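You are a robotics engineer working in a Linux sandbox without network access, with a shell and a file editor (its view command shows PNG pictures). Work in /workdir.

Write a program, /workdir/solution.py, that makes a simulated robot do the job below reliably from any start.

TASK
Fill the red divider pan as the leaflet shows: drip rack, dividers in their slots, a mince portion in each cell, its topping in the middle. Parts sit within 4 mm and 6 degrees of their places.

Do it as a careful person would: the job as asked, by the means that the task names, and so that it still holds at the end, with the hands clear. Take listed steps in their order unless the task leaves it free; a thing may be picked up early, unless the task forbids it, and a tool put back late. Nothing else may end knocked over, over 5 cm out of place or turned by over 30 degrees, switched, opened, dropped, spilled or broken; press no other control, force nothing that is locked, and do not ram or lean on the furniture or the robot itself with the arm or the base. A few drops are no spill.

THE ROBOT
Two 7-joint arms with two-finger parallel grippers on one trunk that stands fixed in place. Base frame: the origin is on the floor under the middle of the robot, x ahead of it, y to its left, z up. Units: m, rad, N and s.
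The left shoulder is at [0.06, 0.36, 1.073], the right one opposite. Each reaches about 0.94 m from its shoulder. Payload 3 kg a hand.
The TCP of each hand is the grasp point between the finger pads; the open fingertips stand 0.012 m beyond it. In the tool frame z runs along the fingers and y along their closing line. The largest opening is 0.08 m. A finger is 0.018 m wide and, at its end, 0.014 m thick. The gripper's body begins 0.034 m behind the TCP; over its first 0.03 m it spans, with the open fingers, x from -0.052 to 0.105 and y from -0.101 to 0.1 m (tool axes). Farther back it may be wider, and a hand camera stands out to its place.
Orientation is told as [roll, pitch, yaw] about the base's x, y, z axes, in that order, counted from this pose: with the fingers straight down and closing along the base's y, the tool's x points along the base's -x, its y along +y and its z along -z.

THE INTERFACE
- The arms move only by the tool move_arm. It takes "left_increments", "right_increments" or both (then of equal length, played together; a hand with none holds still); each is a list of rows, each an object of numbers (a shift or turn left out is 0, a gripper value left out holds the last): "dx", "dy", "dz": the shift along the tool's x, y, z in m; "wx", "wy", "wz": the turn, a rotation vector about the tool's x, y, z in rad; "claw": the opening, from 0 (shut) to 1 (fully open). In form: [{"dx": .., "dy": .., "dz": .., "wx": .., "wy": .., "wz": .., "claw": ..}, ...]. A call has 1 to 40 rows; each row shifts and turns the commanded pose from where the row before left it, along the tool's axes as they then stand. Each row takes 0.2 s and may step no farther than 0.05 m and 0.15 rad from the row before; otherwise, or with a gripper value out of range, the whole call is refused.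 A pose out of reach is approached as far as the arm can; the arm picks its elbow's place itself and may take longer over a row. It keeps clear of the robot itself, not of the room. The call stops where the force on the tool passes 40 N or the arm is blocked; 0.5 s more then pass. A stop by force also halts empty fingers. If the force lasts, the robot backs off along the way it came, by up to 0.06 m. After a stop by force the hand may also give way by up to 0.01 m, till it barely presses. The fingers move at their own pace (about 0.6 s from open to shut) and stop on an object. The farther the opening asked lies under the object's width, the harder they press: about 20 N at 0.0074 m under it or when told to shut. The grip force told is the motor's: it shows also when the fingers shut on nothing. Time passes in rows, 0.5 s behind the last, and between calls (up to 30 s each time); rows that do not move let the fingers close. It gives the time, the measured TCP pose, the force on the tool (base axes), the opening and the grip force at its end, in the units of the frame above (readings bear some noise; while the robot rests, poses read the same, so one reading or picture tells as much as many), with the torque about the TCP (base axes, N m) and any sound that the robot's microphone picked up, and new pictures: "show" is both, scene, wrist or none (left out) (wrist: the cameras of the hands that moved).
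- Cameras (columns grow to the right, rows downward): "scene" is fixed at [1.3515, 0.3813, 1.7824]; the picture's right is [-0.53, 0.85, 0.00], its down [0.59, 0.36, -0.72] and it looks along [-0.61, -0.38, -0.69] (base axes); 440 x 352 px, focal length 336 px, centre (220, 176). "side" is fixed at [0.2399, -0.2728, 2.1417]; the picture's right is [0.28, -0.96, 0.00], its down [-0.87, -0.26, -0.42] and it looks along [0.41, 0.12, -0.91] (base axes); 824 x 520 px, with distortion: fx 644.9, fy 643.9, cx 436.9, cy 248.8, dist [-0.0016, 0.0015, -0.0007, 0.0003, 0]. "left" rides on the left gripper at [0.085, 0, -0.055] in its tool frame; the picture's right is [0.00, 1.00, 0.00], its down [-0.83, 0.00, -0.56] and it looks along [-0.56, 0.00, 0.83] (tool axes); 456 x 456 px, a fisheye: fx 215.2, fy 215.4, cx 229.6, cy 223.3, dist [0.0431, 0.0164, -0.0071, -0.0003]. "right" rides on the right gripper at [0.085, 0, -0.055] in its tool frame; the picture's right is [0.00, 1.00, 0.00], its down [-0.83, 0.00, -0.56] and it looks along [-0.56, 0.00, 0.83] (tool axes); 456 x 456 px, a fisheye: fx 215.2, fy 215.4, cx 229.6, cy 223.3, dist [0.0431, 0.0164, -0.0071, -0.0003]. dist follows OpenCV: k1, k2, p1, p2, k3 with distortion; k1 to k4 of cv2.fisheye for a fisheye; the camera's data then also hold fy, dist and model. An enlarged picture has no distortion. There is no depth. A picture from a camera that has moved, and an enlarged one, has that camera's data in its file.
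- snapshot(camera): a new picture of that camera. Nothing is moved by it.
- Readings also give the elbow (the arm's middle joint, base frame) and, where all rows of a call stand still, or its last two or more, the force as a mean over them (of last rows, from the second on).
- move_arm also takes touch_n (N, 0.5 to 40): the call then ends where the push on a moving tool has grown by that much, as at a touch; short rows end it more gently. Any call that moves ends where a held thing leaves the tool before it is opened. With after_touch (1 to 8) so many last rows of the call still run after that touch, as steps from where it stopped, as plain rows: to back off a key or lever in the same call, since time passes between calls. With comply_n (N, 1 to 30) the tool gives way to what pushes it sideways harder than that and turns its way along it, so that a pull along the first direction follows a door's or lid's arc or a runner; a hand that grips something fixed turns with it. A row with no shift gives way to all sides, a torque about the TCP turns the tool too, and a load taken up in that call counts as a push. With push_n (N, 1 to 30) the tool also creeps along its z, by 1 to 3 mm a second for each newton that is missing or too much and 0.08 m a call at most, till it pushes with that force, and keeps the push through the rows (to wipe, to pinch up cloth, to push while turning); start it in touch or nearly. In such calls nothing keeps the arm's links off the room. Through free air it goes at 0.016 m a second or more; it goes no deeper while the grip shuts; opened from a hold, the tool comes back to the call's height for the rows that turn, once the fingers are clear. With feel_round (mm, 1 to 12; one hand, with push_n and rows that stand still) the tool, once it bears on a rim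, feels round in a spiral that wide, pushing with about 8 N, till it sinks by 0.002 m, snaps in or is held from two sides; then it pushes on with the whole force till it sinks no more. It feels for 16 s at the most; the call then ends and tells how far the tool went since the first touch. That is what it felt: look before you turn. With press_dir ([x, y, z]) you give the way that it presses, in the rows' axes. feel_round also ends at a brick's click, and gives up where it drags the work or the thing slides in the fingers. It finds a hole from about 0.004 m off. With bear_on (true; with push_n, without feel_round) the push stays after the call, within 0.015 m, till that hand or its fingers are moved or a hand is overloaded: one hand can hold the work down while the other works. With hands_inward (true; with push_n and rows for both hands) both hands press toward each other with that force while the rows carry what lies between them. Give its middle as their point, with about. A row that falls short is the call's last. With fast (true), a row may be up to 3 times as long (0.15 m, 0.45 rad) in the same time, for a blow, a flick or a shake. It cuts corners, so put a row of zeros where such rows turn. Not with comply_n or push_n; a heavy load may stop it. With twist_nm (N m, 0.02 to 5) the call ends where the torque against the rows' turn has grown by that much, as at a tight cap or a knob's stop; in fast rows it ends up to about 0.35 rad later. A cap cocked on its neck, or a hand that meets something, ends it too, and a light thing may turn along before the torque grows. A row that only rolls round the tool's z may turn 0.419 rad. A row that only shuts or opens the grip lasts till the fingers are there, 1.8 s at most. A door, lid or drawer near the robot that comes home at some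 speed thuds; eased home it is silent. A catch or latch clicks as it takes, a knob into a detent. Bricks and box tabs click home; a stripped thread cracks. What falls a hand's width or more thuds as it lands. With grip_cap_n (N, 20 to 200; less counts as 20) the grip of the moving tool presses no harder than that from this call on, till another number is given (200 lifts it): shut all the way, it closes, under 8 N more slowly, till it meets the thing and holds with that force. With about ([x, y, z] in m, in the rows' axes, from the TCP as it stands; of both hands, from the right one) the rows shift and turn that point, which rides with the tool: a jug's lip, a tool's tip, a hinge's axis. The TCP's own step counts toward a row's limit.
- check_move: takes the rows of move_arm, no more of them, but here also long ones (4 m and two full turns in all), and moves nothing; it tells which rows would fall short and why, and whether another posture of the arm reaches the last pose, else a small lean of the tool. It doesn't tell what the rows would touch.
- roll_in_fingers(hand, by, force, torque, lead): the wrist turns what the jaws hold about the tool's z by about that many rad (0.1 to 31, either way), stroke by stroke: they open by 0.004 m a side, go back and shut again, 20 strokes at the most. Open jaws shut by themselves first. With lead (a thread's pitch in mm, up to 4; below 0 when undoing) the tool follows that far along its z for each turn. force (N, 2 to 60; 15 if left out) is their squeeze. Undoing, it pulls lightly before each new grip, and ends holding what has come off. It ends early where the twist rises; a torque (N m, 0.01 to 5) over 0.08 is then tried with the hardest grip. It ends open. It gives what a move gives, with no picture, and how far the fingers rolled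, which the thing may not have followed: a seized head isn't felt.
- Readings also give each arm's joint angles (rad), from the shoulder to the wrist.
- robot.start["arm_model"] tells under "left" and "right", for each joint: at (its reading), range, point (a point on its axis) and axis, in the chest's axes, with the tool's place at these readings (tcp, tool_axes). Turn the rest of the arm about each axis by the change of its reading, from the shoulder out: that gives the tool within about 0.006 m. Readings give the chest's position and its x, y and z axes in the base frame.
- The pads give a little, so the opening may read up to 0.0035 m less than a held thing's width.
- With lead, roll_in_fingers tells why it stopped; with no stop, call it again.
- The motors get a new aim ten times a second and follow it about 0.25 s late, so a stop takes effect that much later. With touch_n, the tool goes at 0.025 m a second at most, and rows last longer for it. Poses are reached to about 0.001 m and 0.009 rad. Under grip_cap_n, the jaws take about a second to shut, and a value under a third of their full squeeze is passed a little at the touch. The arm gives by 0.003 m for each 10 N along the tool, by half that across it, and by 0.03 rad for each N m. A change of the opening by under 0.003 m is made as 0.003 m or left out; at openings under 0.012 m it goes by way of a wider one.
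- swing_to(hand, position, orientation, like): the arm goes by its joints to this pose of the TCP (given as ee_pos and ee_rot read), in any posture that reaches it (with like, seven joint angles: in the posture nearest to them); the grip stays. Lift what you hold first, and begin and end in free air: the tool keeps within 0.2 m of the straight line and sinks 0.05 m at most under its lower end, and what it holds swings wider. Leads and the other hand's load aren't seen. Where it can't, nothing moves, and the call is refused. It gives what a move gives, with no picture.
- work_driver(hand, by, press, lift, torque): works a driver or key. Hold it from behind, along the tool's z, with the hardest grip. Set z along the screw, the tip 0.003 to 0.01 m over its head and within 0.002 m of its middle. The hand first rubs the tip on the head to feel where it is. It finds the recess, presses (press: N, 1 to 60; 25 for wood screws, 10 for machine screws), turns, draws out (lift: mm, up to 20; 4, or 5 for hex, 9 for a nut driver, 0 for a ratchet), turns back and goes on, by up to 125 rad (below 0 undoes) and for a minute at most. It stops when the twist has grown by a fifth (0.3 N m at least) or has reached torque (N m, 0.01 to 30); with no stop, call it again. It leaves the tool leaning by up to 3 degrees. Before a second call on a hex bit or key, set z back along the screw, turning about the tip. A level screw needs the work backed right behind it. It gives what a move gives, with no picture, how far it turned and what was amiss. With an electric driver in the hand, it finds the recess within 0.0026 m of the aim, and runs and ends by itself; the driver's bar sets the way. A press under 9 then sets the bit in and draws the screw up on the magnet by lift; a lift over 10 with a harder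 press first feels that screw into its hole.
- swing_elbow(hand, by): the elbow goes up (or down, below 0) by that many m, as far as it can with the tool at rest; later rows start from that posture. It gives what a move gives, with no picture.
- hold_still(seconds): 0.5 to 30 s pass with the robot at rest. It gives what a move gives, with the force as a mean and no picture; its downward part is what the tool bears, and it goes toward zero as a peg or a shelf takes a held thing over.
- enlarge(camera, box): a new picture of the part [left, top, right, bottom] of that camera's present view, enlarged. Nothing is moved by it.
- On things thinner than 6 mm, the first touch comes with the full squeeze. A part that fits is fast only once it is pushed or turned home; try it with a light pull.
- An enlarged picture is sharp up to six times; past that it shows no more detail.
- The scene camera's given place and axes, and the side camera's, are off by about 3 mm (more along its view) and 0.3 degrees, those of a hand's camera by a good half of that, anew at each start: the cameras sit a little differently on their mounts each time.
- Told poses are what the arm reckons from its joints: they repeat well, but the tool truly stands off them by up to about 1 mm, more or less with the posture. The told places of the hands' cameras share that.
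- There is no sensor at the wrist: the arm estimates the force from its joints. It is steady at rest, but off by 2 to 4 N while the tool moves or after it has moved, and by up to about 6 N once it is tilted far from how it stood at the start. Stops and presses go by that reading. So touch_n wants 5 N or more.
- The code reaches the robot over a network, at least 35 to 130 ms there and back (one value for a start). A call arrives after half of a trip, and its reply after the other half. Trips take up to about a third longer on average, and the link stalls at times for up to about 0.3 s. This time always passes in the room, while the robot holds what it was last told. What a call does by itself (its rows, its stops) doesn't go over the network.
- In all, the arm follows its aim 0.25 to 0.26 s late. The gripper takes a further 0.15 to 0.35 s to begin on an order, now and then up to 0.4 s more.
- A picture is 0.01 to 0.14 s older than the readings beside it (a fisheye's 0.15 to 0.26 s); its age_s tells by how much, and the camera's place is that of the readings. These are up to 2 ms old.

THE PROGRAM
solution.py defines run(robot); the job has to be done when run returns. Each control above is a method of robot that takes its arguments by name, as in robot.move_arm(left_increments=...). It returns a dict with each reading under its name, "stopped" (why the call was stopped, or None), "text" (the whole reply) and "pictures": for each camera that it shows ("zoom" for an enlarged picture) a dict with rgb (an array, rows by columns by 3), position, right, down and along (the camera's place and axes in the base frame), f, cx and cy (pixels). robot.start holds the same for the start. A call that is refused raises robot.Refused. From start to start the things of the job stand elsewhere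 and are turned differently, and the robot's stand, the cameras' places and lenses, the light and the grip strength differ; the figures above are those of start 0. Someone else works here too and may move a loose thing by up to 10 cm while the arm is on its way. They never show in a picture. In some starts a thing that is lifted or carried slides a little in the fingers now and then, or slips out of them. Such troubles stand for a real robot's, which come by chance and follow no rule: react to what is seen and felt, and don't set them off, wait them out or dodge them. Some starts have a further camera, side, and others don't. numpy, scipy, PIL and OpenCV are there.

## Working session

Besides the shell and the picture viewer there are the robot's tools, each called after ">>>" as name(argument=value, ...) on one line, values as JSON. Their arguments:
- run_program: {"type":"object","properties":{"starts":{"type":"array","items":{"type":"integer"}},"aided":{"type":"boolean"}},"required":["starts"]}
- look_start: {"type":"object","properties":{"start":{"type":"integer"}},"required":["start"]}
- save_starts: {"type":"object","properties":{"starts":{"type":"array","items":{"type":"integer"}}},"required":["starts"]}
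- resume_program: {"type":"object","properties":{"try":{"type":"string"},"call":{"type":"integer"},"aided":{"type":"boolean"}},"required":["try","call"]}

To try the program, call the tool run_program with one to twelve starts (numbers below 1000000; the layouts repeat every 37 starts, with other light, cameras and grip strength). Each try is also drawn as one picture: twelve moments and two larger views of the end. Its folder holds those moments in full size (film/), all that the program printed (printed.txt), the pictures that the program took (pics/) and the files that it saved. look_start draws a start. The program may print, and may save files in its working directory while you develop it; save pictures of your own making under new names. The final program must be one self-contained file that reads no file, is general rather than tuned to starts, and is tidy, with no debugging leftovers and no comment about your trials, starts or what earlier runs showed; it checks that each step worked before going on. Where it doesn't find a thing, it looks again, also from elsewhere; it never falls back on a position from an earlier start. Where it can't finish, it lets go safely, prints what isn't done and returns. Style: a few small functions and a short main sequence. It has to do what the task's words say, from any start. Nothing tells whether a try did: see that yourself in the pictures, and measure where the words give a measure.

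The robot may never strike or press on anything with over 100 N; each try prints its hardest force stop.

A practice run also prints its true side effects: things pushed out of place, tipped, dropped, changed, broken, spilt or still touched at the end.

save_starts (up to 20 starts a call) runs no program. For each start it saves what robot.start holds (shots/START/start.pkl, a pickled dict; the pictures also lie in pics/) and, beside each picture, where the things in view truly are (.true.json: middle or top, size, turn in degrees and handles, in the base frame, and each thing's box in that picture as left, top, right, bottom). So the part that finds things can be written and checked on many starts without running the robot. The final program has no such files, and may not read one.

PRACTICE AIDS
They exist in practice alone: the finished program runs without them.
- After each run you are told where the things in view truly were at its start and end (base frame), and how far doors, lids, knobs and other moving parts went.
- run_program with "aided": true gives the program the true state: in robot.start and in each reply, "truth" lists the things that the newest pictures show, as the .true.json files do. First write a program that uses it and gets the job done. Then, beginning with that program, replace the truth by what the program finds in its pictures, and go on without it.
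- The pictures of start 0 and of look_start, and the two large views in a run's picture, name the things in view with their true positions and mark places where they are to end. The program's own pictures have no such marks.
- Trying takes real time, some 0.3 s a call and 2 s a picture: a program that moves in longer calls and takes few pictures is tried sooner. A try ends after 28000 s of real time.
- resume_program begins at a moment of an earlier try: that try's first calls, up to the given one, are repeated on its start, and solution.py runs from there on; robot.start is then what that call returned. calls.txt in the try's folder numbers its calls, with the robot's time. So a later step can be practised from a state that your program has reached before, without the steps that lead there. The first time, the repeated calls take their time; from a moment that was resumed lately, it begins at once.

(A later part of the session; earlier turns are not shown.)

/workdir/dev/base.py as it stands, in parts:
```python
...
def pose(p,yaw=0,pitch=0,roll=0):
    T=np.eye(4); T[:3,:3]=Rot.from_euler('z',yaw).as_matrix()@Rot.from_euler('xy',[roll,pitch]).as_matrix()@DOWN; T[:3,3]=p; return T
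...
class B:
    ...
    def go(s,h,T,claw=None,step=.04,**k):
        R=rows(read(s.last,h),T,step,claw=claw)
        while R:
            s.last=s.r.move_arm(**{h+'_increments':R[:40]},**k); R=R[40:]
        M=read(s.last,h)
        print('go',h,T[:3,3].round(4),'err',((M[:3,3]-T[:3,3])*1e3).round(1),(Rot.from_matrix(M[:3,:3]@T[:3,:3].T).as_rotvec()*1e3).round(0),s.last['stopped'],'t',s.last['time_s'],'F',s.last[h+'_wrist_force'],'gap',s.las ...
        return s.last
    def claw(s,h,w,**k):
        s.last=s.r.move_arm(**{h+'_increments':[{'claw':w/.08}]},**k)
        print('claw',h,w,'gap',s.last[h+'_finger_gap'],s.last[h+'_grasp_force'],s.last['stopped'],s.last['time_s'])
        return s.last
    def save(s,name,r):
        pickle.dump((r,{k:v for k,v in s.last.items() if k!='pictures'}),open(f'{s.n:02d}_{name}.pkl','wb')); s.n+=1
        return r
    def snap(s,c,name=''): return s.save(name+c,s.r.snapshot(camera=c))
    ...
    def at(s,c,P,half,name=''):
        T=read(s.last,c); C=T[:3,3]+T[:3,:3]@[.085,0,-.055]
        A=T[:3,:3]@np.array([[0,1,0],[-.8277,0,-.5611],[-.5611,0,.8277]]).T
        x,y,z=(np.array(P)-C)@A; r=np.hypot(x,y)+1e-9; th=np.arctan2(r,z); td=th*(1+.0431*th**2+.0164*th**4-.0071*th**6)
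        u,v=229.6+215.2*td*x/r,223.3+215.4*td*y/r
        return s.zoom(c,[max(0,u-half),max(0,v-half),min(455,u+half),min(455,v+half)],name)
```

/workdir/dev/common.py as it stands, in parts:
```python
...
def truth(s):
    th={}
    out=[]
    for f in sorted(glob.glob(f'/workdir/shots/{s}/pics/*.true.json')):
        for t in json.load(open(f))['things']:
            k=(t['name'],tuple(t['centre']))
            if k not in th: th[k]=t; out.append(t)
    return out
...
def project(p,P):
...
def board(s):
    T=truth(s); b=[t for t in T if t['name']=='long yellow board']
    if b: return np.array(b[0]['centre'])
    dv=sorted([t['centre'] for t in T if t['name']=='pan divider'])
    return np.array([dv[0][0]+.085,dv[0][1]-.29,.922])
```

View /workdir/out/a.png

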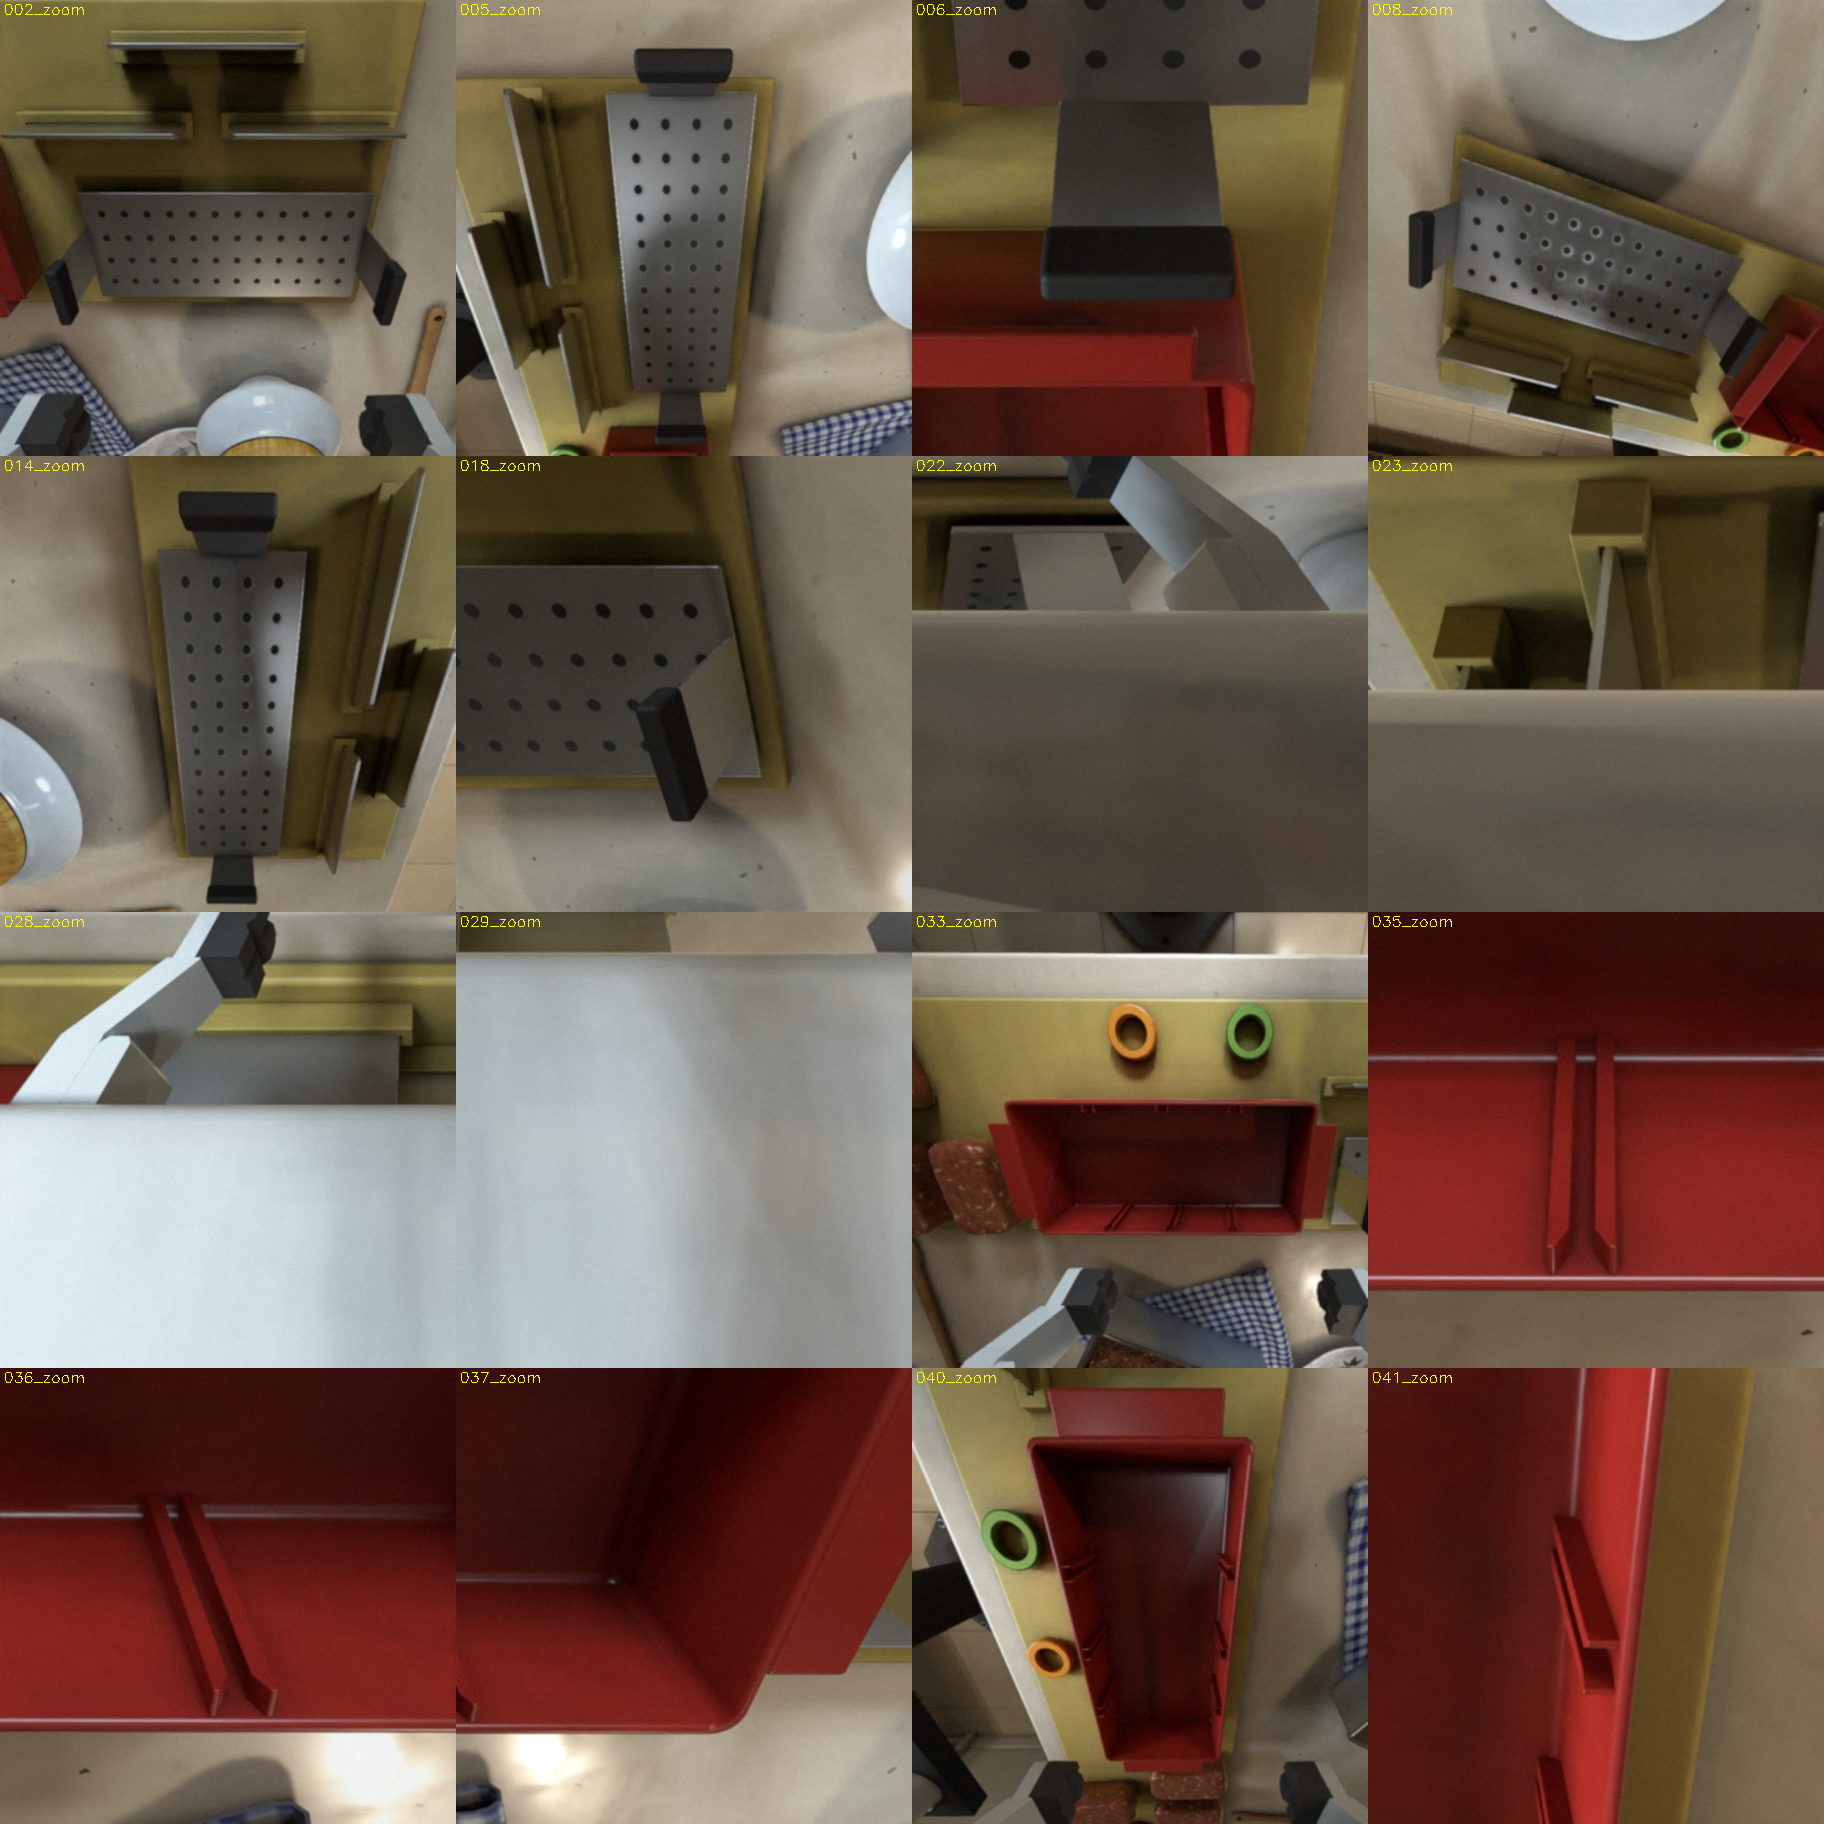

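View /workdir/out/b.png

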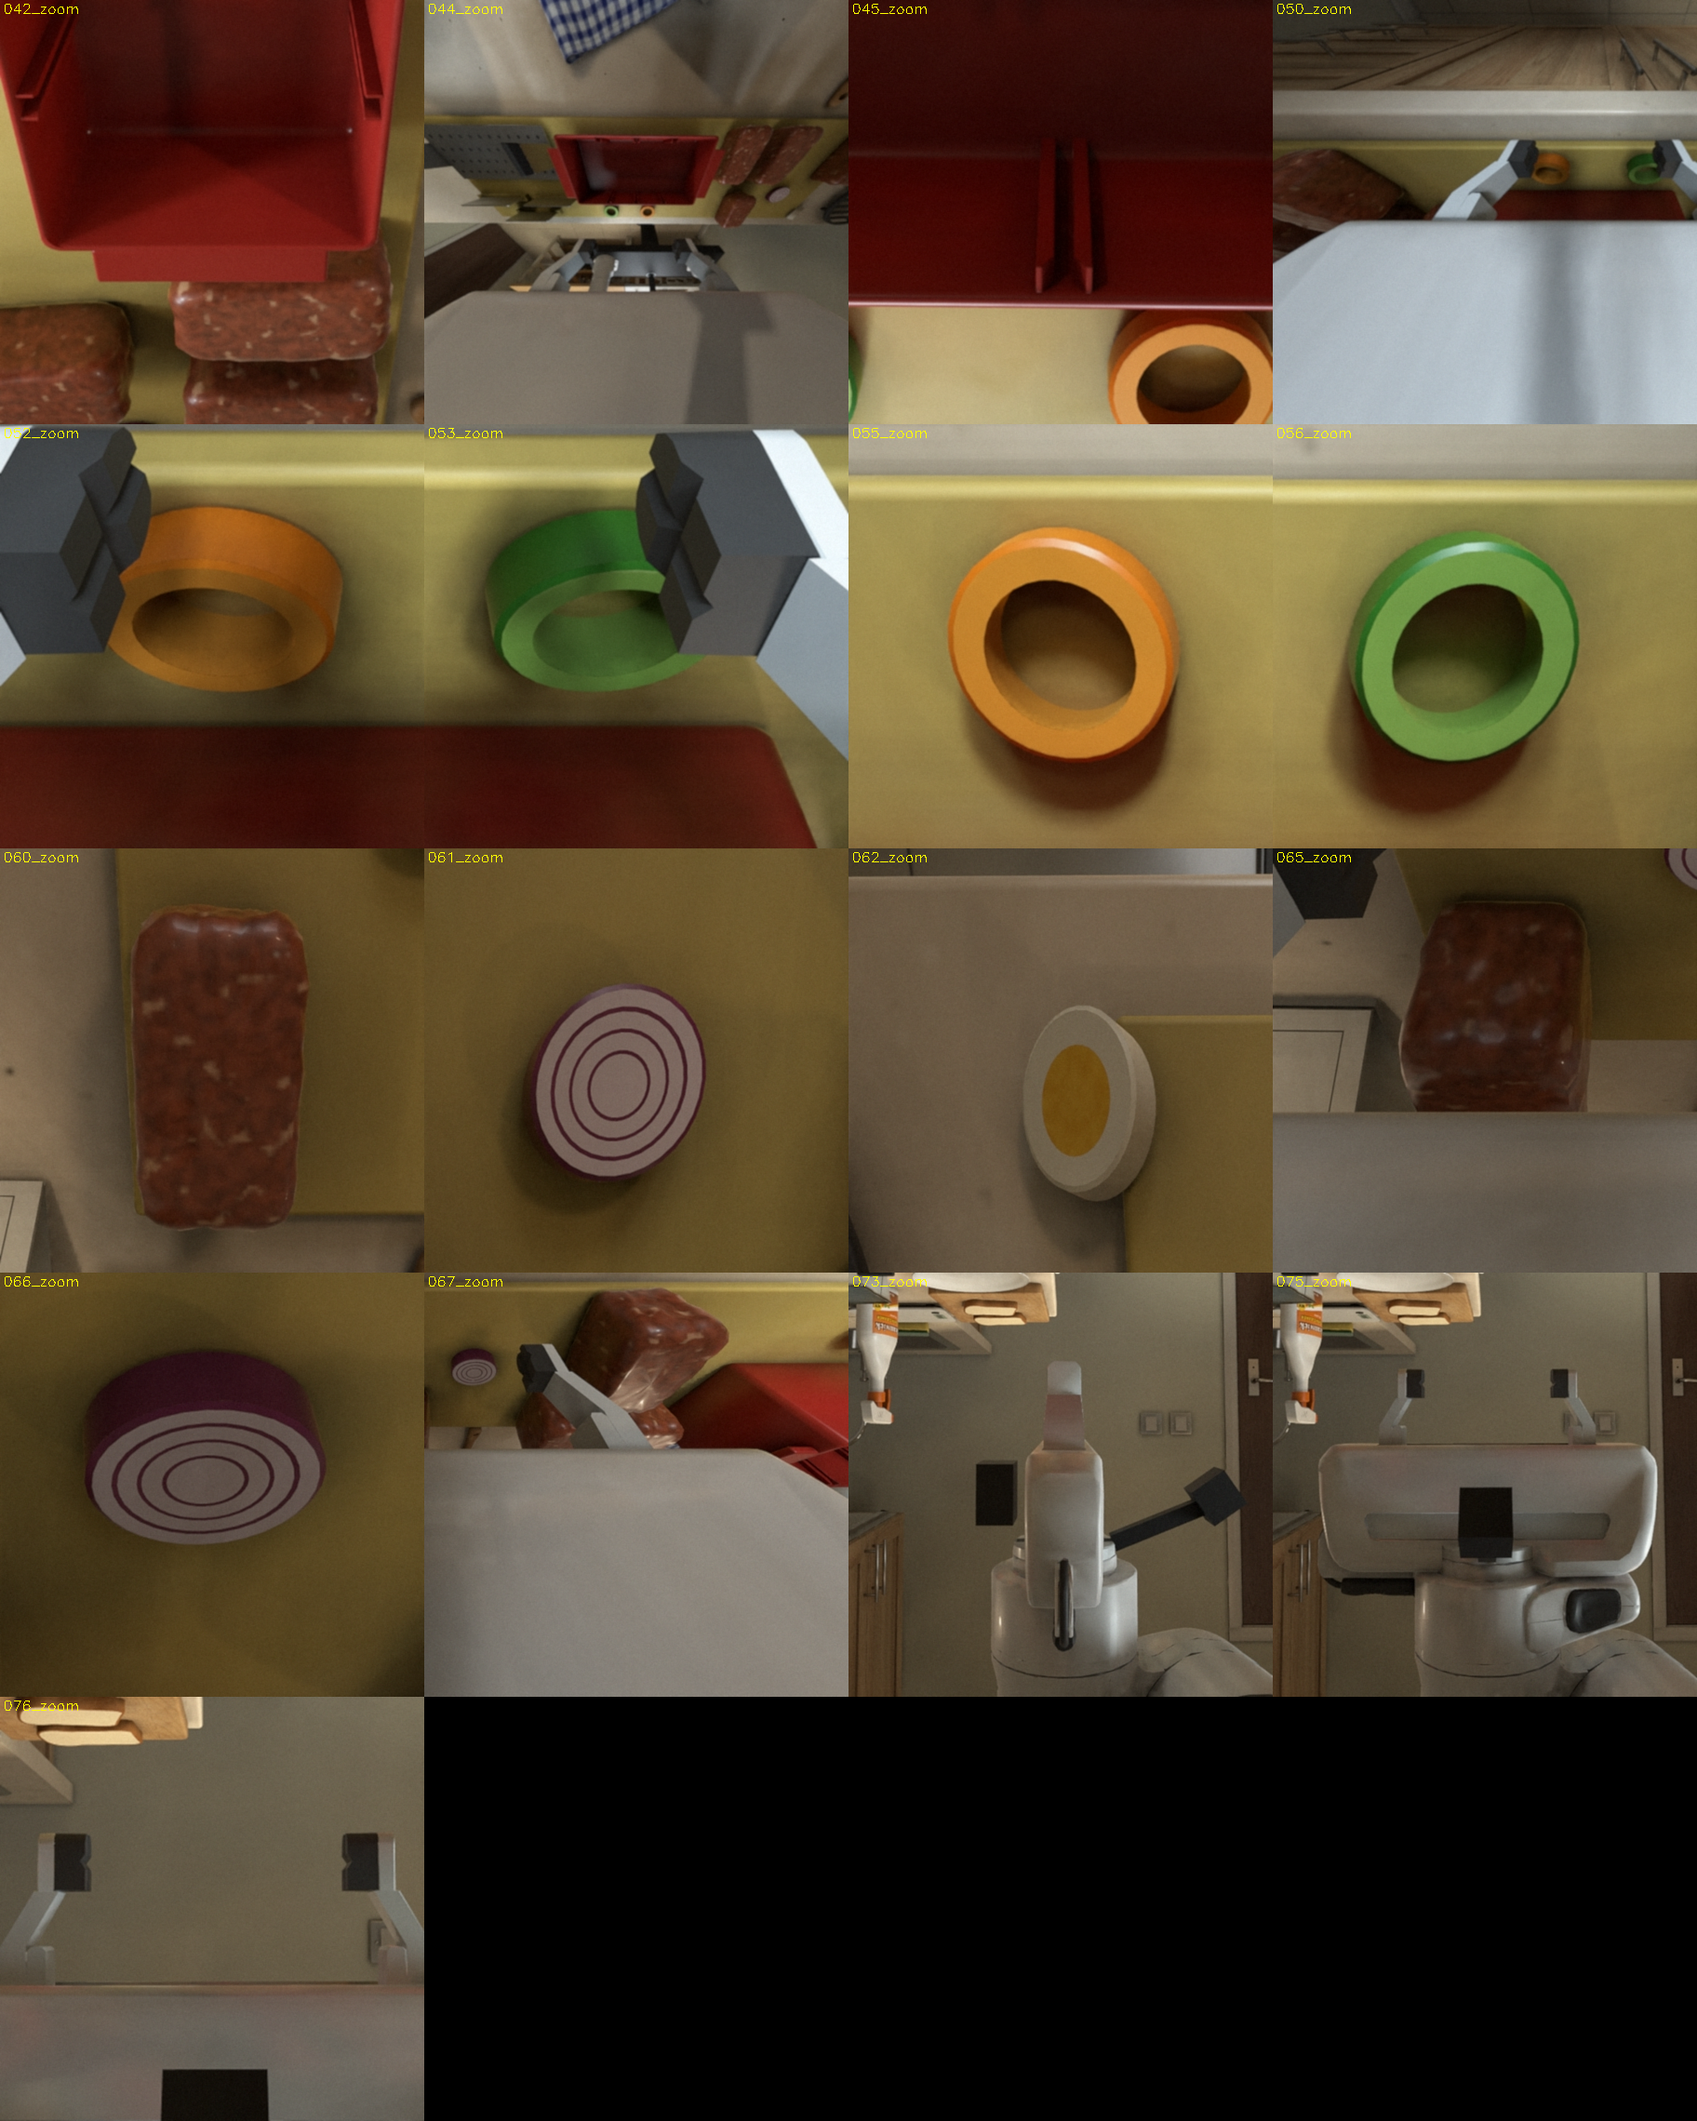

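```bash
cd /workdir; cat >> dev/common.py <<'E'
from scipy.spatial.transform import Rotation as Rot
from scipy.optimize import least_squares
def load(run,n):
    f=glob.glob(f'/workdir/runs/{run}*/pics/{n:03d}_*.json'); f=[x for x in f if 'true' not in x][0]
    p=json.load(open(f)); p={k:(np.array(v) if isinstance(v,list) else v) for k,v in p.items()}
    p['rgb']=cv2.imread(f[:-4]+'png')[:,:,::-1].copy(); return p
def corr(p,d):
    A=np.stack([p['right'],p['down'],p['along']],1); q=dict(p)
    q['position']=p['position']+A@d[:3]; B=A@Rot.from_rotvec(d[3:]).as_matrix()
    q['right'],q['down'],q['along']=B.T; return q
def ray(p,uv):
    uv=np.asarray(uv,float)
    x=(uv[...,0]-p['cx'])/p['f']; y=(uv[...,1]-p['cy'])/p.get('fy',p['f'])
    return x[...,None]*p['right']+y[...,None]*p['down']+p['along']
def onz(p,uv,z):
    r=ray(p,uv); return p['position']+r*((z-p['position'][2])/r[...,2])[...,None]
def tri(*obs):
    A=np.zeros((3,3));b=np.zeros(3)
    for p,uv in obs:
        r=ray(p,uv); r/=np.linalg.norm(r); M=np.eye(3)-np.outer(r,r); A+=M; b+=M@p['position']
    X=np.linalg.solve(A,b); return X,[np.round(project(p,X)-uv,1) for p,uv in obs]
E
cat > dev/cal.py <<'E'
import sys; sys.path.insert(0,'/workdir/dev')
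from common import *
V={n:load('005',n) for n in (2,5,6,8,14,18)}
def blobs(p):
    g=cv2.cvtColor(p['rgb'],cv2.COLOR_RGB2GRAY).astype(np.float32)
    k=int(p['f']*.012/.25)|1
    cl=cv2.morphologyEx(cv2.GaussianBlur(g,(0,0),1),cv2.MORPH_CLOSE,cv2.getStructuringElement(cv2.MORPH_ELLIPSE,(k,k)))
    r=1-g/cl
    n,l,st,c=cv2.connectedComponentsWithStats((r>.3).astype(np.uint8))
    return np.array([c[i] for i in range(1,n) if st[i,4]>12 and st[i,4]>.6*st[i,2]*st[i,3] and .55<st[i,2]/st[i,3]<1.8])
B={n:blobs(p) for n,p in V.items()}
W=onz(V[2],B[2],.93); W=W[(abs(W[:,0]-.765)<.045)&(abs(W[:,1]-.41)<.11)]
print(len(W),W.min(0),W.max(0))
I,J=np.meshgrid(np.arange(4)-1.5,np.arange(12)-5.5)
def grid(x): 
    c,s=np.cos(x[3]),np.sin(x[3]); a,b=I.ravel()*x[4],J.ravel()*x[5]
    return np.stack([x[0]+c*a-s*b,x[1]+s*a+c*b,x[2]+0*a],1)
x=np.r_[.765,.41,.93,0,np.ptp(W[:,0])/3,np.ptp(W[:,1])/11,np.zeros(6),0,0]
for it in range(4):
    M={}
    for n,p in V.items():
        q=project(corr(p,x[6:12]),grid(x)); D=np.linalg.norm(q[:,None]-B[n][None],axis=2); j=D.argmin(1); ok=D.min(1)<p['f']*(.02 if it<2 else .005)
        M[n]=(np.where(ok)[0],B[n][j[ok]])
    def res(x): return np.concatenate([((project(corr(V[n],x[6:12]),grid(x)[i])-b+x[12:14])/V[n]['f']*400).ravel() for n,(i,b) in M.items()]+[x[6:9]*50,x[9:12]*50])
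    s=least_squares(res,x,loss='soft_l1',f_scale=.5); x=s.x
    print([len(m[0]) for m in M.values()],np.std(res(x)),x[:6].round(5),(x[6:12]*1e3).round(2),x[12:].round(2))
np.save('/workdir/dev/d005.npy',x[6:12])
E
python3 dev/cal.py
```

```text
47 [0.73416612 0.31137282 0.93      ] [0.79484573 0.5040257  0.93      ]
[47, 46, 4, 48, 48, 20] 0.5952360943769404 [ 0.76398  0.40845  0.97106 -0.00328  0.0198   0.01728] [  1.64  26.28 -30.55  11.77 -12.52  -0.63] [-3.84  0.3 ]
[47, 46, 4, 48, 48, 22] 0.6031514284570618 [ 0.76398  0.40845  0.97144 -0.00318  0.01979  0.01728] [  1.74  26.52 -30.75  11.98 -12.93  -0.86] [-3.88  0.31]
[0, 0, 0, 0, 0, 4] 0.004883940033774593 [ 0.77623  0.38271  0.90321 -0.00167  0.02258  0.01966] [ 0.  0. -0. -0. -0. -0.] [ 0.96 -5.95]
[0, 0, 0, 0, 0, 0] 6.536233009182685e-09 [ 0.77623  0.38271  0.90321 -0.00167  0.02258  0.01966] [-0. -0.  0.  0.  0.  0.] [ 0.96 -5.95]
```

```bash
cd /workdir; sed -i 's/+\[x\[6:9\]\*50,x\[9:12\]\*50\])/+[x[6:9]*2000,x[9:12]*1000,(x[12:14]-.5)*100])/; s/loss=.soft_l1.,f_scale=.5/x_scale="jac"/' dev/cal.py; cat >> dev/cal.py <<'E'
for n,(i,b) in M.items():
    r=project(corr(V[n],x[6:12]),grid(x)[i])-b; print(n,round(V[n]['f']),r.mean(0).round(2),r.std(0).round(2))
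E
python3 dev/cal.py
```

```text
47 [0.73416612 0.31137282 0.93      ] [0.79484573 0.5040257  0.93      ]
[47, 46, 4, 48, 48, 20] 0.7259861514375302 [ 0.76414  0.40842  0.92957 -0.00273  0.01998  0.01746] [ 1.77  0.75  0.47  0.04 -0.45  0.59] [0.5 0.5]
[47, 46, 4, 48, 48, 22] 0.7377746974510341 [ 0.76414  0.40843  0.92964 -0.00244  0.01997  0.01746] [ 1.8   0.78  0.49  0.1  -0.5   0.37] [0.5 0.5]
[11, 46, 4, 48, 48, 21] 0.5788625342535096 [ 0.76401  0.40827  0.92886 -0.00261  0.02002  0.01749] [ 1.46  0.57  0.32 -0.76  0.98  1.48] [0.5 0.5]
[0, 46, 4, 48, 48, 21] 0.469072092572912 [ 0.76394  0.40819  0.92849 -0.00351  0.02005  0.01751] [ 1.45  0.47  0.24 -1.1   1.25  1.7 ] [0.5 0.5]
2 357 [nan nan] [nan nan]
5 314 [-0.65 -0.51] [0.16 0.16]
6 1186 [-3.39 -1.96] [0.19 0.11]
8 325 [-0.13 -0.6 ] [0.17 0.26]
14 304 [-0.52 -0.27] [0.37 0.17]
18 547 [-0.59 -0.78] [0.98 0.46]/workdir/dev/cal.py:29: RuntimeWarning: Mean of empty slice.
  r=project(corr(V[n],x[6:12]),grid(x)[i])-b; print(n,round(V[n]['f']),r.mean(0).round(2),r.std(0).round(2))
numpy/_core/_methods.py:136: RuntimeWarning: invalid value encountered in divide
  ret = um.true_divide(
numpy/_core/_methods.py:222: RuntimeWarning: Degrees of freedom <= 0 for slice
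  ret = _var(a, axis=axis, dtype=dtype, out=out, ddof=ddof,
numpy/_core/_methods.py:180: RuntimeWarning: invalid value encountered in divide
  arrmean = um.true_divide(arrmean, div, out=arrmean,
numpy/_core/_methods.py:211: RuntimeWarning: invalid value encountered in divide
  ret = um.true_divide(
```

```bash
cd /workdir; cat > dev/meas.py <<'E'
import sys; sys.path.insert(0,'/workdir/dev')
from common import *
np.set_printoptions(suppress=True,precision=1,linewidth=150)
d=np.array([1.8,.78,.49,.1,-.5,.37])*1e-3
L=lambda n:corr(load('005',n),d)
R=np.array([.7641,.4084,.922]);P=np.array([.7391,.1334,.922])
def z(n,O,h,*uv): print(n,h,((onz(L(n),np.array(uv),.922+h/1e3)-O)*1e3)[:,:2].tolist().__repr__() and ((onz(L(n),np.array(uv),.922+h/1e3)-O)*1e3)[:,:2].round(1).tolist())
def plane(n,O,ax,val,*uv):
    p=L(n); r=ray(p,np.array(uv)); X=p['position']+r*((O[ax]+val/1e3-p['position'][ax])/r[:,ax])[:,None]; print(n,'plane',ax,val,((X-O)*1e3).round(1).tolist())
print('plate'); z(2,R,7.6,(80,193),(372,193),(352,296),(102,296)); z(6,R,7.6,(48,103),(396,103),(148,101),(297,101))
z(18,R,7.6,(264,110),(305,320),(274,180),(295,272))
print('grip top'); z(6,R,84,(131,280),(322,280),(135,298),(318,298)); z(18,R,84,(181,250),(206,232),(215,363),(238,363))
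z(2,R,84,(45,267),(54,266),(61,324),(70,324),(397,266),(405,266),(381,324),(391,324))
plane(6,R,1,-106,(133,227),(319,227),(148,101),(297,101),(140,226),(309,226))
plane(14,R,1,-112,(180,74),(277,74),(195,75),(268,75),(200,100),(262,100))
print('pan rim'); z(33,P,62,(93,190),(405,190),(390,322),(128,322),(250,189),(250,322),(250,319),(250,192),(77,212),(423,214),(104,306),(412,306))
z(37,P,62,(100,363),(100,353),(290,343),(310,306),(390,305),(455,185))
z(35,P,62,(228,378),(228,366),(228,363))
z(40,P,62,(116,75),(340,75),(228,69),(228,78),(137,20),(311,20),(142,69),(311,69),(250,391),(250,403))
print('floor'); z(37,P,2,(156,213),(0,210)); z(35,P,2,(228,146),(190,125),(207,125),(228,125),(246,125))
print('ribs'); plane(35,P,0,50,(180,334),(200,322),(228,322),(248,334),(184,360),(245,360))
plane(36,P,0,50,(205,322),(226,305),(255,308),(278,325),(214,347),(270,348))
plane(42,P,1,-52,(18,104),(38,104),(388,103),(408,103))
print('divider'); D=np.array([.6291,.3984,.922]); z(2,D,49,(108,46),(304,46),(2,135),(180,135),(233,136),(406,136)); z(2,D,10,(110,31),(306,31),(306,62),(18,113),(192,113),(192,140),(224,113),(394,113))
E
python3 dev/meas.py
```

```text
plate
2 7.6 [[-45.1, -108.0], [-44.7, 110.3], [47.7, 113.0], [47.4, -110.1]]
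6 7.6 [[-46.3, -110.1], [46.6, -110.3], [-19.6, -109.5], [20.2, -109.6]]
18 7.6 [[-46.0, 112.1], [46.3, 111.4], [-19.6, 110.4], [21.4, 111.3]]
grip top
6 84 [[-19.7, -104.1], [20.6, -104.2], [-19.1, -109.2], [20.0, -109.3]]
18 84 [[-21.4, 107.3], [-26.8, 116.1], [18.5, 106.5], [18.5, 114.1]]
2 84 [[-24.4, -107.4], [-25.0, -101.8], [19.2, -109.3], [19.2, -103.3], [-24.7, 104.5], [-24.7, 109.3], [19.5, 105.3], [19.5, 112.0]]
6 plane 1 -106 [[-20.4, -106.0, 64.3], [21.5, -106.0, 64.4], [-19.2, -106.0, 12.9], [19.7, -106.0, 13.0], [-18.9, -106.0, 63.9], [19.3, -106.0, 64.0]]
14 plane 1 -112 [[25.8, -112.0, 36.2], [-26.3, -112.0, 36.3], [17.9, -112.0, 34.7], [-21.6, -112.0, 34.8], [20.1, -112.0, -11.3], [-21.1, -112.0, -11.2]]
pan rim
33 62 [[-55.2, -111.1], [-55.4, 114.4], [53.2, 116.0], [53.5, -112.9], [-56.0, 2.4], [53.3, -6.3], [50.4, -6.1], [-53.9, 2.3], [-39.7, -127.7], [-38.6, 130.1], [38.0, -129.5], [37.6, 133.0]]
37 62 [[54.2, 76.3], [51.4, 75.7], [48.7, 114.1], [39.1, 114.6], [38.8, 130.4], [11.4, 130.3]]
35 62 [[54.5, 1.8], [52.3, 1.8], [51.8, 1.8]]
40 62 [[-53.2, 112.7], [53.9, 112.6], [0.5, 114.7], [0.2, 111.6], [-38.0, 130.4], [38.6, 130.4], [-40.2, 114.7], [39.9, 114.7], [-0.3, -110.2], [-1.2, -127.9]]
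floor
37 2 [[54.5, 112.2], [53.5, 70.1]]
35 2 [[54.0, 1.5], [49.6, -5.1], [49.6, -2.1], [49.6, 1.5], [49.7, 4.7]]
ribs
35 plane 0 50 [[50.0, -4.8, 58.0], [50.0, -2.1, 55.4], [50.0, 1.8, 55.4], [50.0, 4.6, 58.0], [50.0, -4.1, 63.4], [50.0, 4.1, 63.4]]
36 plane 0 50 [[50.0, 50.1, 57.9], [50.0, 54.1, 53.9], [50.0, 58.3, 54.6], [50.0, 60.8, 58.6], [50.0, 50.2, 63.5], [50.0, 58.2, 63.7]]
42 plane 1 -52 [[-53.2, -52.0, 58.0], [-47.7, -52.0, 58.0], [47.0, -52.0, 57.6], [52.4, -52.0, 57.6]]
divider
2 49 [[1.1, -48.4], [1.3, 52.1], [43.1, -117.7], [43.2, -14.8], [43.8, 15.9], [44.0, 116.0]]
2 10 [[-6.9, -56.6], [-6.8, 59.1], [8.5, 60.9], [36.2, -125.3], [36.4, -10.8], [52.9, -11.8], [36.4, 10.2], [36.6, 122.1]]
```

```bash
cd /workdir; cat > dev/reach.py <<'E'
import sys; sys.path.insert(0,'/workdir/dev')
from common import *
S={'L':np.array([.06,.36,1.073]),'R':np.array([.06,-.36,1.073])}
def span(h,p,z):
    d=p-.207*z-S[h]; a=d@z; r=np.linalg.norm(d-a*z)-.088; return np.hypot(a,r)
def need(h,p,along,up=np.array([0,0,1.]),lim=.71):
    best=9
    for l in range(0,55,5):
        for s in (1,-1):
            z=-up*np.cos(np.radians(l))+s*along*np.sin(np.radians(l))
            v=max(span(h,p,z),span(h,p+[0,0,.05],z)); best=min(best,v)
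            if v<lim: return f'{l:2d}'
    return f'[{best:.3f}]'
for s in range(37):
    T=truth(s); b=board(s); o=f'{s:2d} '
    pan=[t for t in T if 'red' in t['name']][0]; a=np.radians(pan['yaw']); u=np.array([np.cos(a),np.sin(a),0]); v=np.array([-u[1],u[0],0])
    if u[0]-u[1]<0: u=-u
    c=np.array([*pan['centre'][:2],.99])
    for h in 'LR': o+=f' cells{h} '+' '.join(need(h,c+u*k*.056,v) for k in(-1.5,-.5,.5,1.5))
    o+=' | mince'
    for t in T:
        if 'mince' in t['name']:
            a=np.radians(t['yaw']); v=np.array([-np.sin(a),np.cos(a),0]); p=np.array(t['centre'])+[0,0,.021]
            e=np.array(t['centre'][:2])-b[:2]; out=np.array([np.sign(e[0]),0,0]) if abs(e[0])-.11>abs(e[1])-.42 else np.array([0,np.sign(e[1]),0])
            R=Rot.from_rotvec(np.cross([0,0,1],out)*np.radians(t['tilt'])).as_matrix()
            o+=' '+need('L',p,R@v,R[:,2]).replace('[','(')[:6]+'/'+need('R',p,R@v,R[:,2])
    import re
    print(re.sub(r'\(0\.7[4-9]\d|\(0\.[89]\d\d|\[0\.7[4-9]\d\]|\[0\.[89]\d\d\]','--',o))
E
python3 dev/reach.py
```

```text
 0  cellsL  0  0  0  0 cellsR 50 30 20 10 | mince 15/ 0 25/ 0  0/ 0 --/ 0
 1  cellsL  0  0  0  0 cellsR 10  0  0  0 | mince 25/ 0 40/ 0 --/ 0 --/ 0
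 2  cellsL  0  0  0  0 cellsR 20  5  0  0 | mince 10/ 0 25/ 0 (0.716/ 0 --/ 0
 3  cellsL  0  0  5 15 cellsR 50 35 20 15 | mince --/-- (0.729/ 0 --/10 --/ 0
 4  cellsL  0  0  0  0 cellsR  0  0  0  0 | mince  0/ 0  0/ 0 20/ 0 (0.714/ 0
 5  cellsL  0  0  0  0 cellsR -- 50 30 15 | mince  5/ 5 15/ 0 35/ 0 (0.729/ 0
 6  cellsL  0  0  0  0 cellsR  0  0  0  0 | mince  0/ 0 30/ 0 40/ 0 --/ 0
 7  cellsL  0  0  0  0 cellsR 25 30 40 50 | mince  0/10 10/ 0 25/ 0 45/ 0
 8  cellsL  0  0  5 15 cellsR 50 35 20 15 | mince  5/ 0 (0.729/ 0 --/ 0 --/ 0
 9  cellsL  0  0  0  0 cellsR 15 30 [0.725] -- | mince (0.723/35 15/ 0 30/ 0 (0.729/ 0
10  cellsL  0  0  0 10 cellsR 20 10  0  0 | mince 35/ 0 (0.725/ 0 --/ 0 --/ 0
11  cellsL  0  0  0 10 cellsR 20 10  0  0 | mince  0/ 0 (0.725/ 0 --/ 0 --/ 0
12  cellsL  0  0  0  0 cellsR  5  0  0  0 | mince  0/ 0 10/ 0 --/ 0 50/ 0
13  cellsL  0  0  0  0 cellsR -- -- [0.734] 45 | mince 10/25 15/15 30/ 5 (0.716/ 0
14  cellsL  0  5 10 15 cellsR -- [0.712] 35 25 | mince  0/ 0 45/15 --/ 0 --/ 0
15  cellsL  0  0  0 40 cellsR 25 [0.719] -- -- | mince 10/25 20/15 40/ 5 (0.732/ 0
16  cellsL  0  0  0  0 cellsR  0  0  0  0 | mince  0/ 0  0/ 0 20/ 0 (0.714/ 0
17  cellsL  0  0  0  5 cellsR -- 50 30 20 | mince  0/ 0 (0.714/-- --/-- --/ 0
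18  cellsL  0  0  0  0 cellsR -- [0.739] 45 30 | mince  0/10 10/ 0 25/ 0 45/ 0
19  cellsL  0  0  0  0 cellsR -- [0.727] 40 25 | mince  0/10 10/ 0 25/ 0 45/ 0
20  cellsL  0  0  0  0 cellsR 35 20 10  0 | mince  0/ 0 45/ 0 --/ 0 40/ 0
21  cellsL  0  0 15 [0.715] cellsR  0 10 45 -- | mince  0/30 (0.729/ 0 --/ 0 --/ 0
22  cellsL  0  0  0  0 cellsR -- -- 50 30 | mince  0/15  5/ 5 20/ 0 35/ 0
23  cellsL  0  0  0  0 cellsR 50 30 20 10 | mince  5/ 0 25/ 0 (0.714/ 0 --/ 0
24  cellsL  0  0  0  0 cellsR -- [0.738] 45 30 | mince 20/20 30/10 35/ 0 --/ 0
25  cellsL  0  0  0  0 cellsR  0  0  0  0 | mince 20/ 0  0/ 0 20/ 0 (0.714/ 0
26  cellsL  0  0  0  5 cellsR [0.735] 45 30 20 | mince 25/10 40/ 0 (0.737/ 0 --/ 0
27  cellsL  0  0  0  0 cellsR -- [0.739] 45 30 | mince  0/ 0 35/15 10/ 0 40/ 0
28  cellsL  0  0  0  0 cellsR  0  0  0  0 | mince  0/ 0 35/ 0 --/ 0  0/ 0
29  cellsL  0  0  0 10 cellsR 20 10  0  0 | mince 35/ 0 (0.725/ 0  0/ 0 --/ 0
30  cellsL  0  0  0 10 cellsR 25 15  5  0 | mince 35/ 0 (0.724/ 0 --/ 0 --/ 0
31  cellsL  0  0  0  0 cellsR  0  5 10 20 | mince  0/ 0 35/35 35/ 0 --/ 0
32  cellsL  0  0  0  0 cellsR 30 15  0  0 | mince  0/ 0 (0.723/10 45/ 0 --/ 0
33  cellsL  0  0  0  0 cellsR  5  0  0  0 | mince  0/ 0 10/ 0 35/ 0 --/ 0
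34  cellsL  0  0  0  0 cellsR [0.732] 35 15  0 | mince  0/ 0  0/ 0  0/ 0  5/ 0
35  cellsL  0  0  0  0 cellsR 50 30 20 10 | mince 15/ 0 25/ 0 (0.714/ 0 --/ 0
36  cellsL  0  0  0  0 cellsR -- 50 30 15 | mince --/45  0/ 0 10/ 0 25/ 0
```

```bash
cd /workdir; cat >> dev/base.py <<'E'
    def still(s,h,n=2,**k):
        s.last=s.r.move_arm(**{h+'_increments':[{}]*n},**k); return s.last
    def tr(s,r,*names):
        for t in r['truth']['things'] if isinstance(r['truth'],dict) else r['truth']:
            if any(n in t['name'] for n in names): print('   T',t['name'],t['centre'],t['yaw'],t['tilt'],t['foot_top_z'])
E
cat dev/base.py > solution.py; cat >> solution.py <<'E'
def run(robot):
    b=B(robot); H=np.pi/2; L='left'
    b.go('right',pose([.45,-.3,1.25]))
    b.go(L,pose([.765,.519,1.07]),claw=.4)
    for i in range(4): b.at(L,[.765,.45,.93],38,'settle')
    b.go(L,pose([.765,.519,.997])); b.still(L)
    b.at(L,[.765,.43,.93],110)
    b.claw(L,0)
    print(robot.hold_still(seconds=.5)['left_wrist_force'])
    b.go(L,pose([.765,.519,1.08]),step=.02)
    r=robot.hold_still(seconds=.5); print(r['left_wrist_force'],r['left_torque'],r['left_ee_rot'])
    b.tr(b.snap(L),'rack'); b.at(L,[.765,.43,1.01],110)
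    b.go(L,pose([.74,.244,1.08]),step=.02);b.still(L)
    b.tr(b.snap(L),'rack','red'); b.tr(b.snap('side'),'rack','red')
    b.go(L,pose([.74,.244,1.0]),step=.01,touch_n=6);b.still(L)
    b.tr(b.snap(L),'rack','red')
    b.claw(L,.016)
    b.go(L,pose([.74,.244,1.09]));b.still(L)
    b.tr(b.snap(L),'rack','red')
    for k,(x,y) in enumerate([(.63,.4),(.673,.33),(.673,.465)]):
        b.go(L,pose([x,y,1.06],yaw=-H),claw=.3)
        b.go(L,pose([x,y,.968],yaw=-H))
        b.still(L)
        if k==0: b.at(L,[x,y+.05,.95],50)
        b.claw(L,0)
        b.go(L,pose([x,y,1.07],yaw=-H),step=.02)
        r=robot.hold_still(seconds=.5); print(r['left_wrist_force'])
        if k==0: b.snap(L); b.at(L,[x,y+.05,1.05],50)
        Y=.135+(k-1)*.055
        b.go(L,pose([.74,Y,1.07]),step=.03)
        b.go(L,pose([.74,Y,1.04]),step=.03);b.still(L)
        b.tr(b.snap(L),'pan'); b.at(L,[.70,Y,.99],60)
        b.go(L,pose([.74,Y,.97]),step=.01,touch_n=6);b.still(L)
        b.claw(L,.012)
        b.go(L,pose([.74,Y,1.08]));b.still(L)
        b.tr(b.snap(L),'pan')
    b.at(L,[.74,.135,.96],110)
    for k,(x,y,a,Y) in enumerate([(.765,-.052,2,.135+.0275),(.647,-.112,6,.135+.0815)]):
        lean=-.35 if k==0 else 0
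        b.go(L,pose([x,y,1.06],yaw=np.radians(a),pitch=lean),claw=.8)
        b.go(L,pose([x,y,.962],yaw=np.radians(a),pitch=lean))
        for w in ((.052,.046,.043) if k==0 else (.052,.045)): b.claw(L,w)
        if k==0: b.claw(L,.039)
        b.go(L,pose([x,y,1.07],yaw=np.radians(a),pitch=lean),step=.02)
        r=robot.hold_still(seconds=.5); print(r['left_wrist_force'])
        b.tr(b.snap(L),'mince'); b.at(L,[x,y,1.05],100)
        b.go(L,pose([.74,Y,1.07],pitch=lean),step=.03)
        b.go(L,pose([.74,Y,.995 if k==0 else 1.02],pitch=lean),step=.01,touch_n=6);b.still(L)
        b.tr(b.snap(L),'mince')
        b.claw(L,.056)
        b.go(L,pose([.74,Y,1.08]));b.still(L)
        b.tr(b.snap(L),'mince')
    for x,y,Y,ws in [(.632,.203,.135+.0275,(.046,.038)),(.632,.104,.135+.0815,(.046,0))]:
        b.go(L,pose([x,y,1.03]),claw=.7)
        b.go(L,pose([x,y,.936]),step=.02)
        for w in ws: b.claw(L,w)
        b.go(L,pose([x,y,1.05]),step=.02);b.still(L)
        b.tr(b.snap(L),'ring'); b.at(L,[x,y,1.04],60)
        b.go(L,pose([.74,Y,1.05],yaw=-H),step=.03)
        b.go(L,pose([.74,Y,.985],yaw=-H),step=.01,touch_n=6)
        b.claw(L,.048)
        b.go(L,pose([.74,Y,1.08],yaw=-H));b.still(L)
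        b.tr(b.snap(L),'ring')
    b.go(L,pose([.76,.135,1.09]));b.still(L)
    b.at(L,[.74,.135,.96],110)
    b.go(L,pose([.5,.35,1.2]))
    b.go('right',pose([.72,-.64,1.15],pitch=-.4));b.still('right')
    b.snap('right'); b.at('right',[.85,-.72,.975],60)
E
```

```text
(no output)
```

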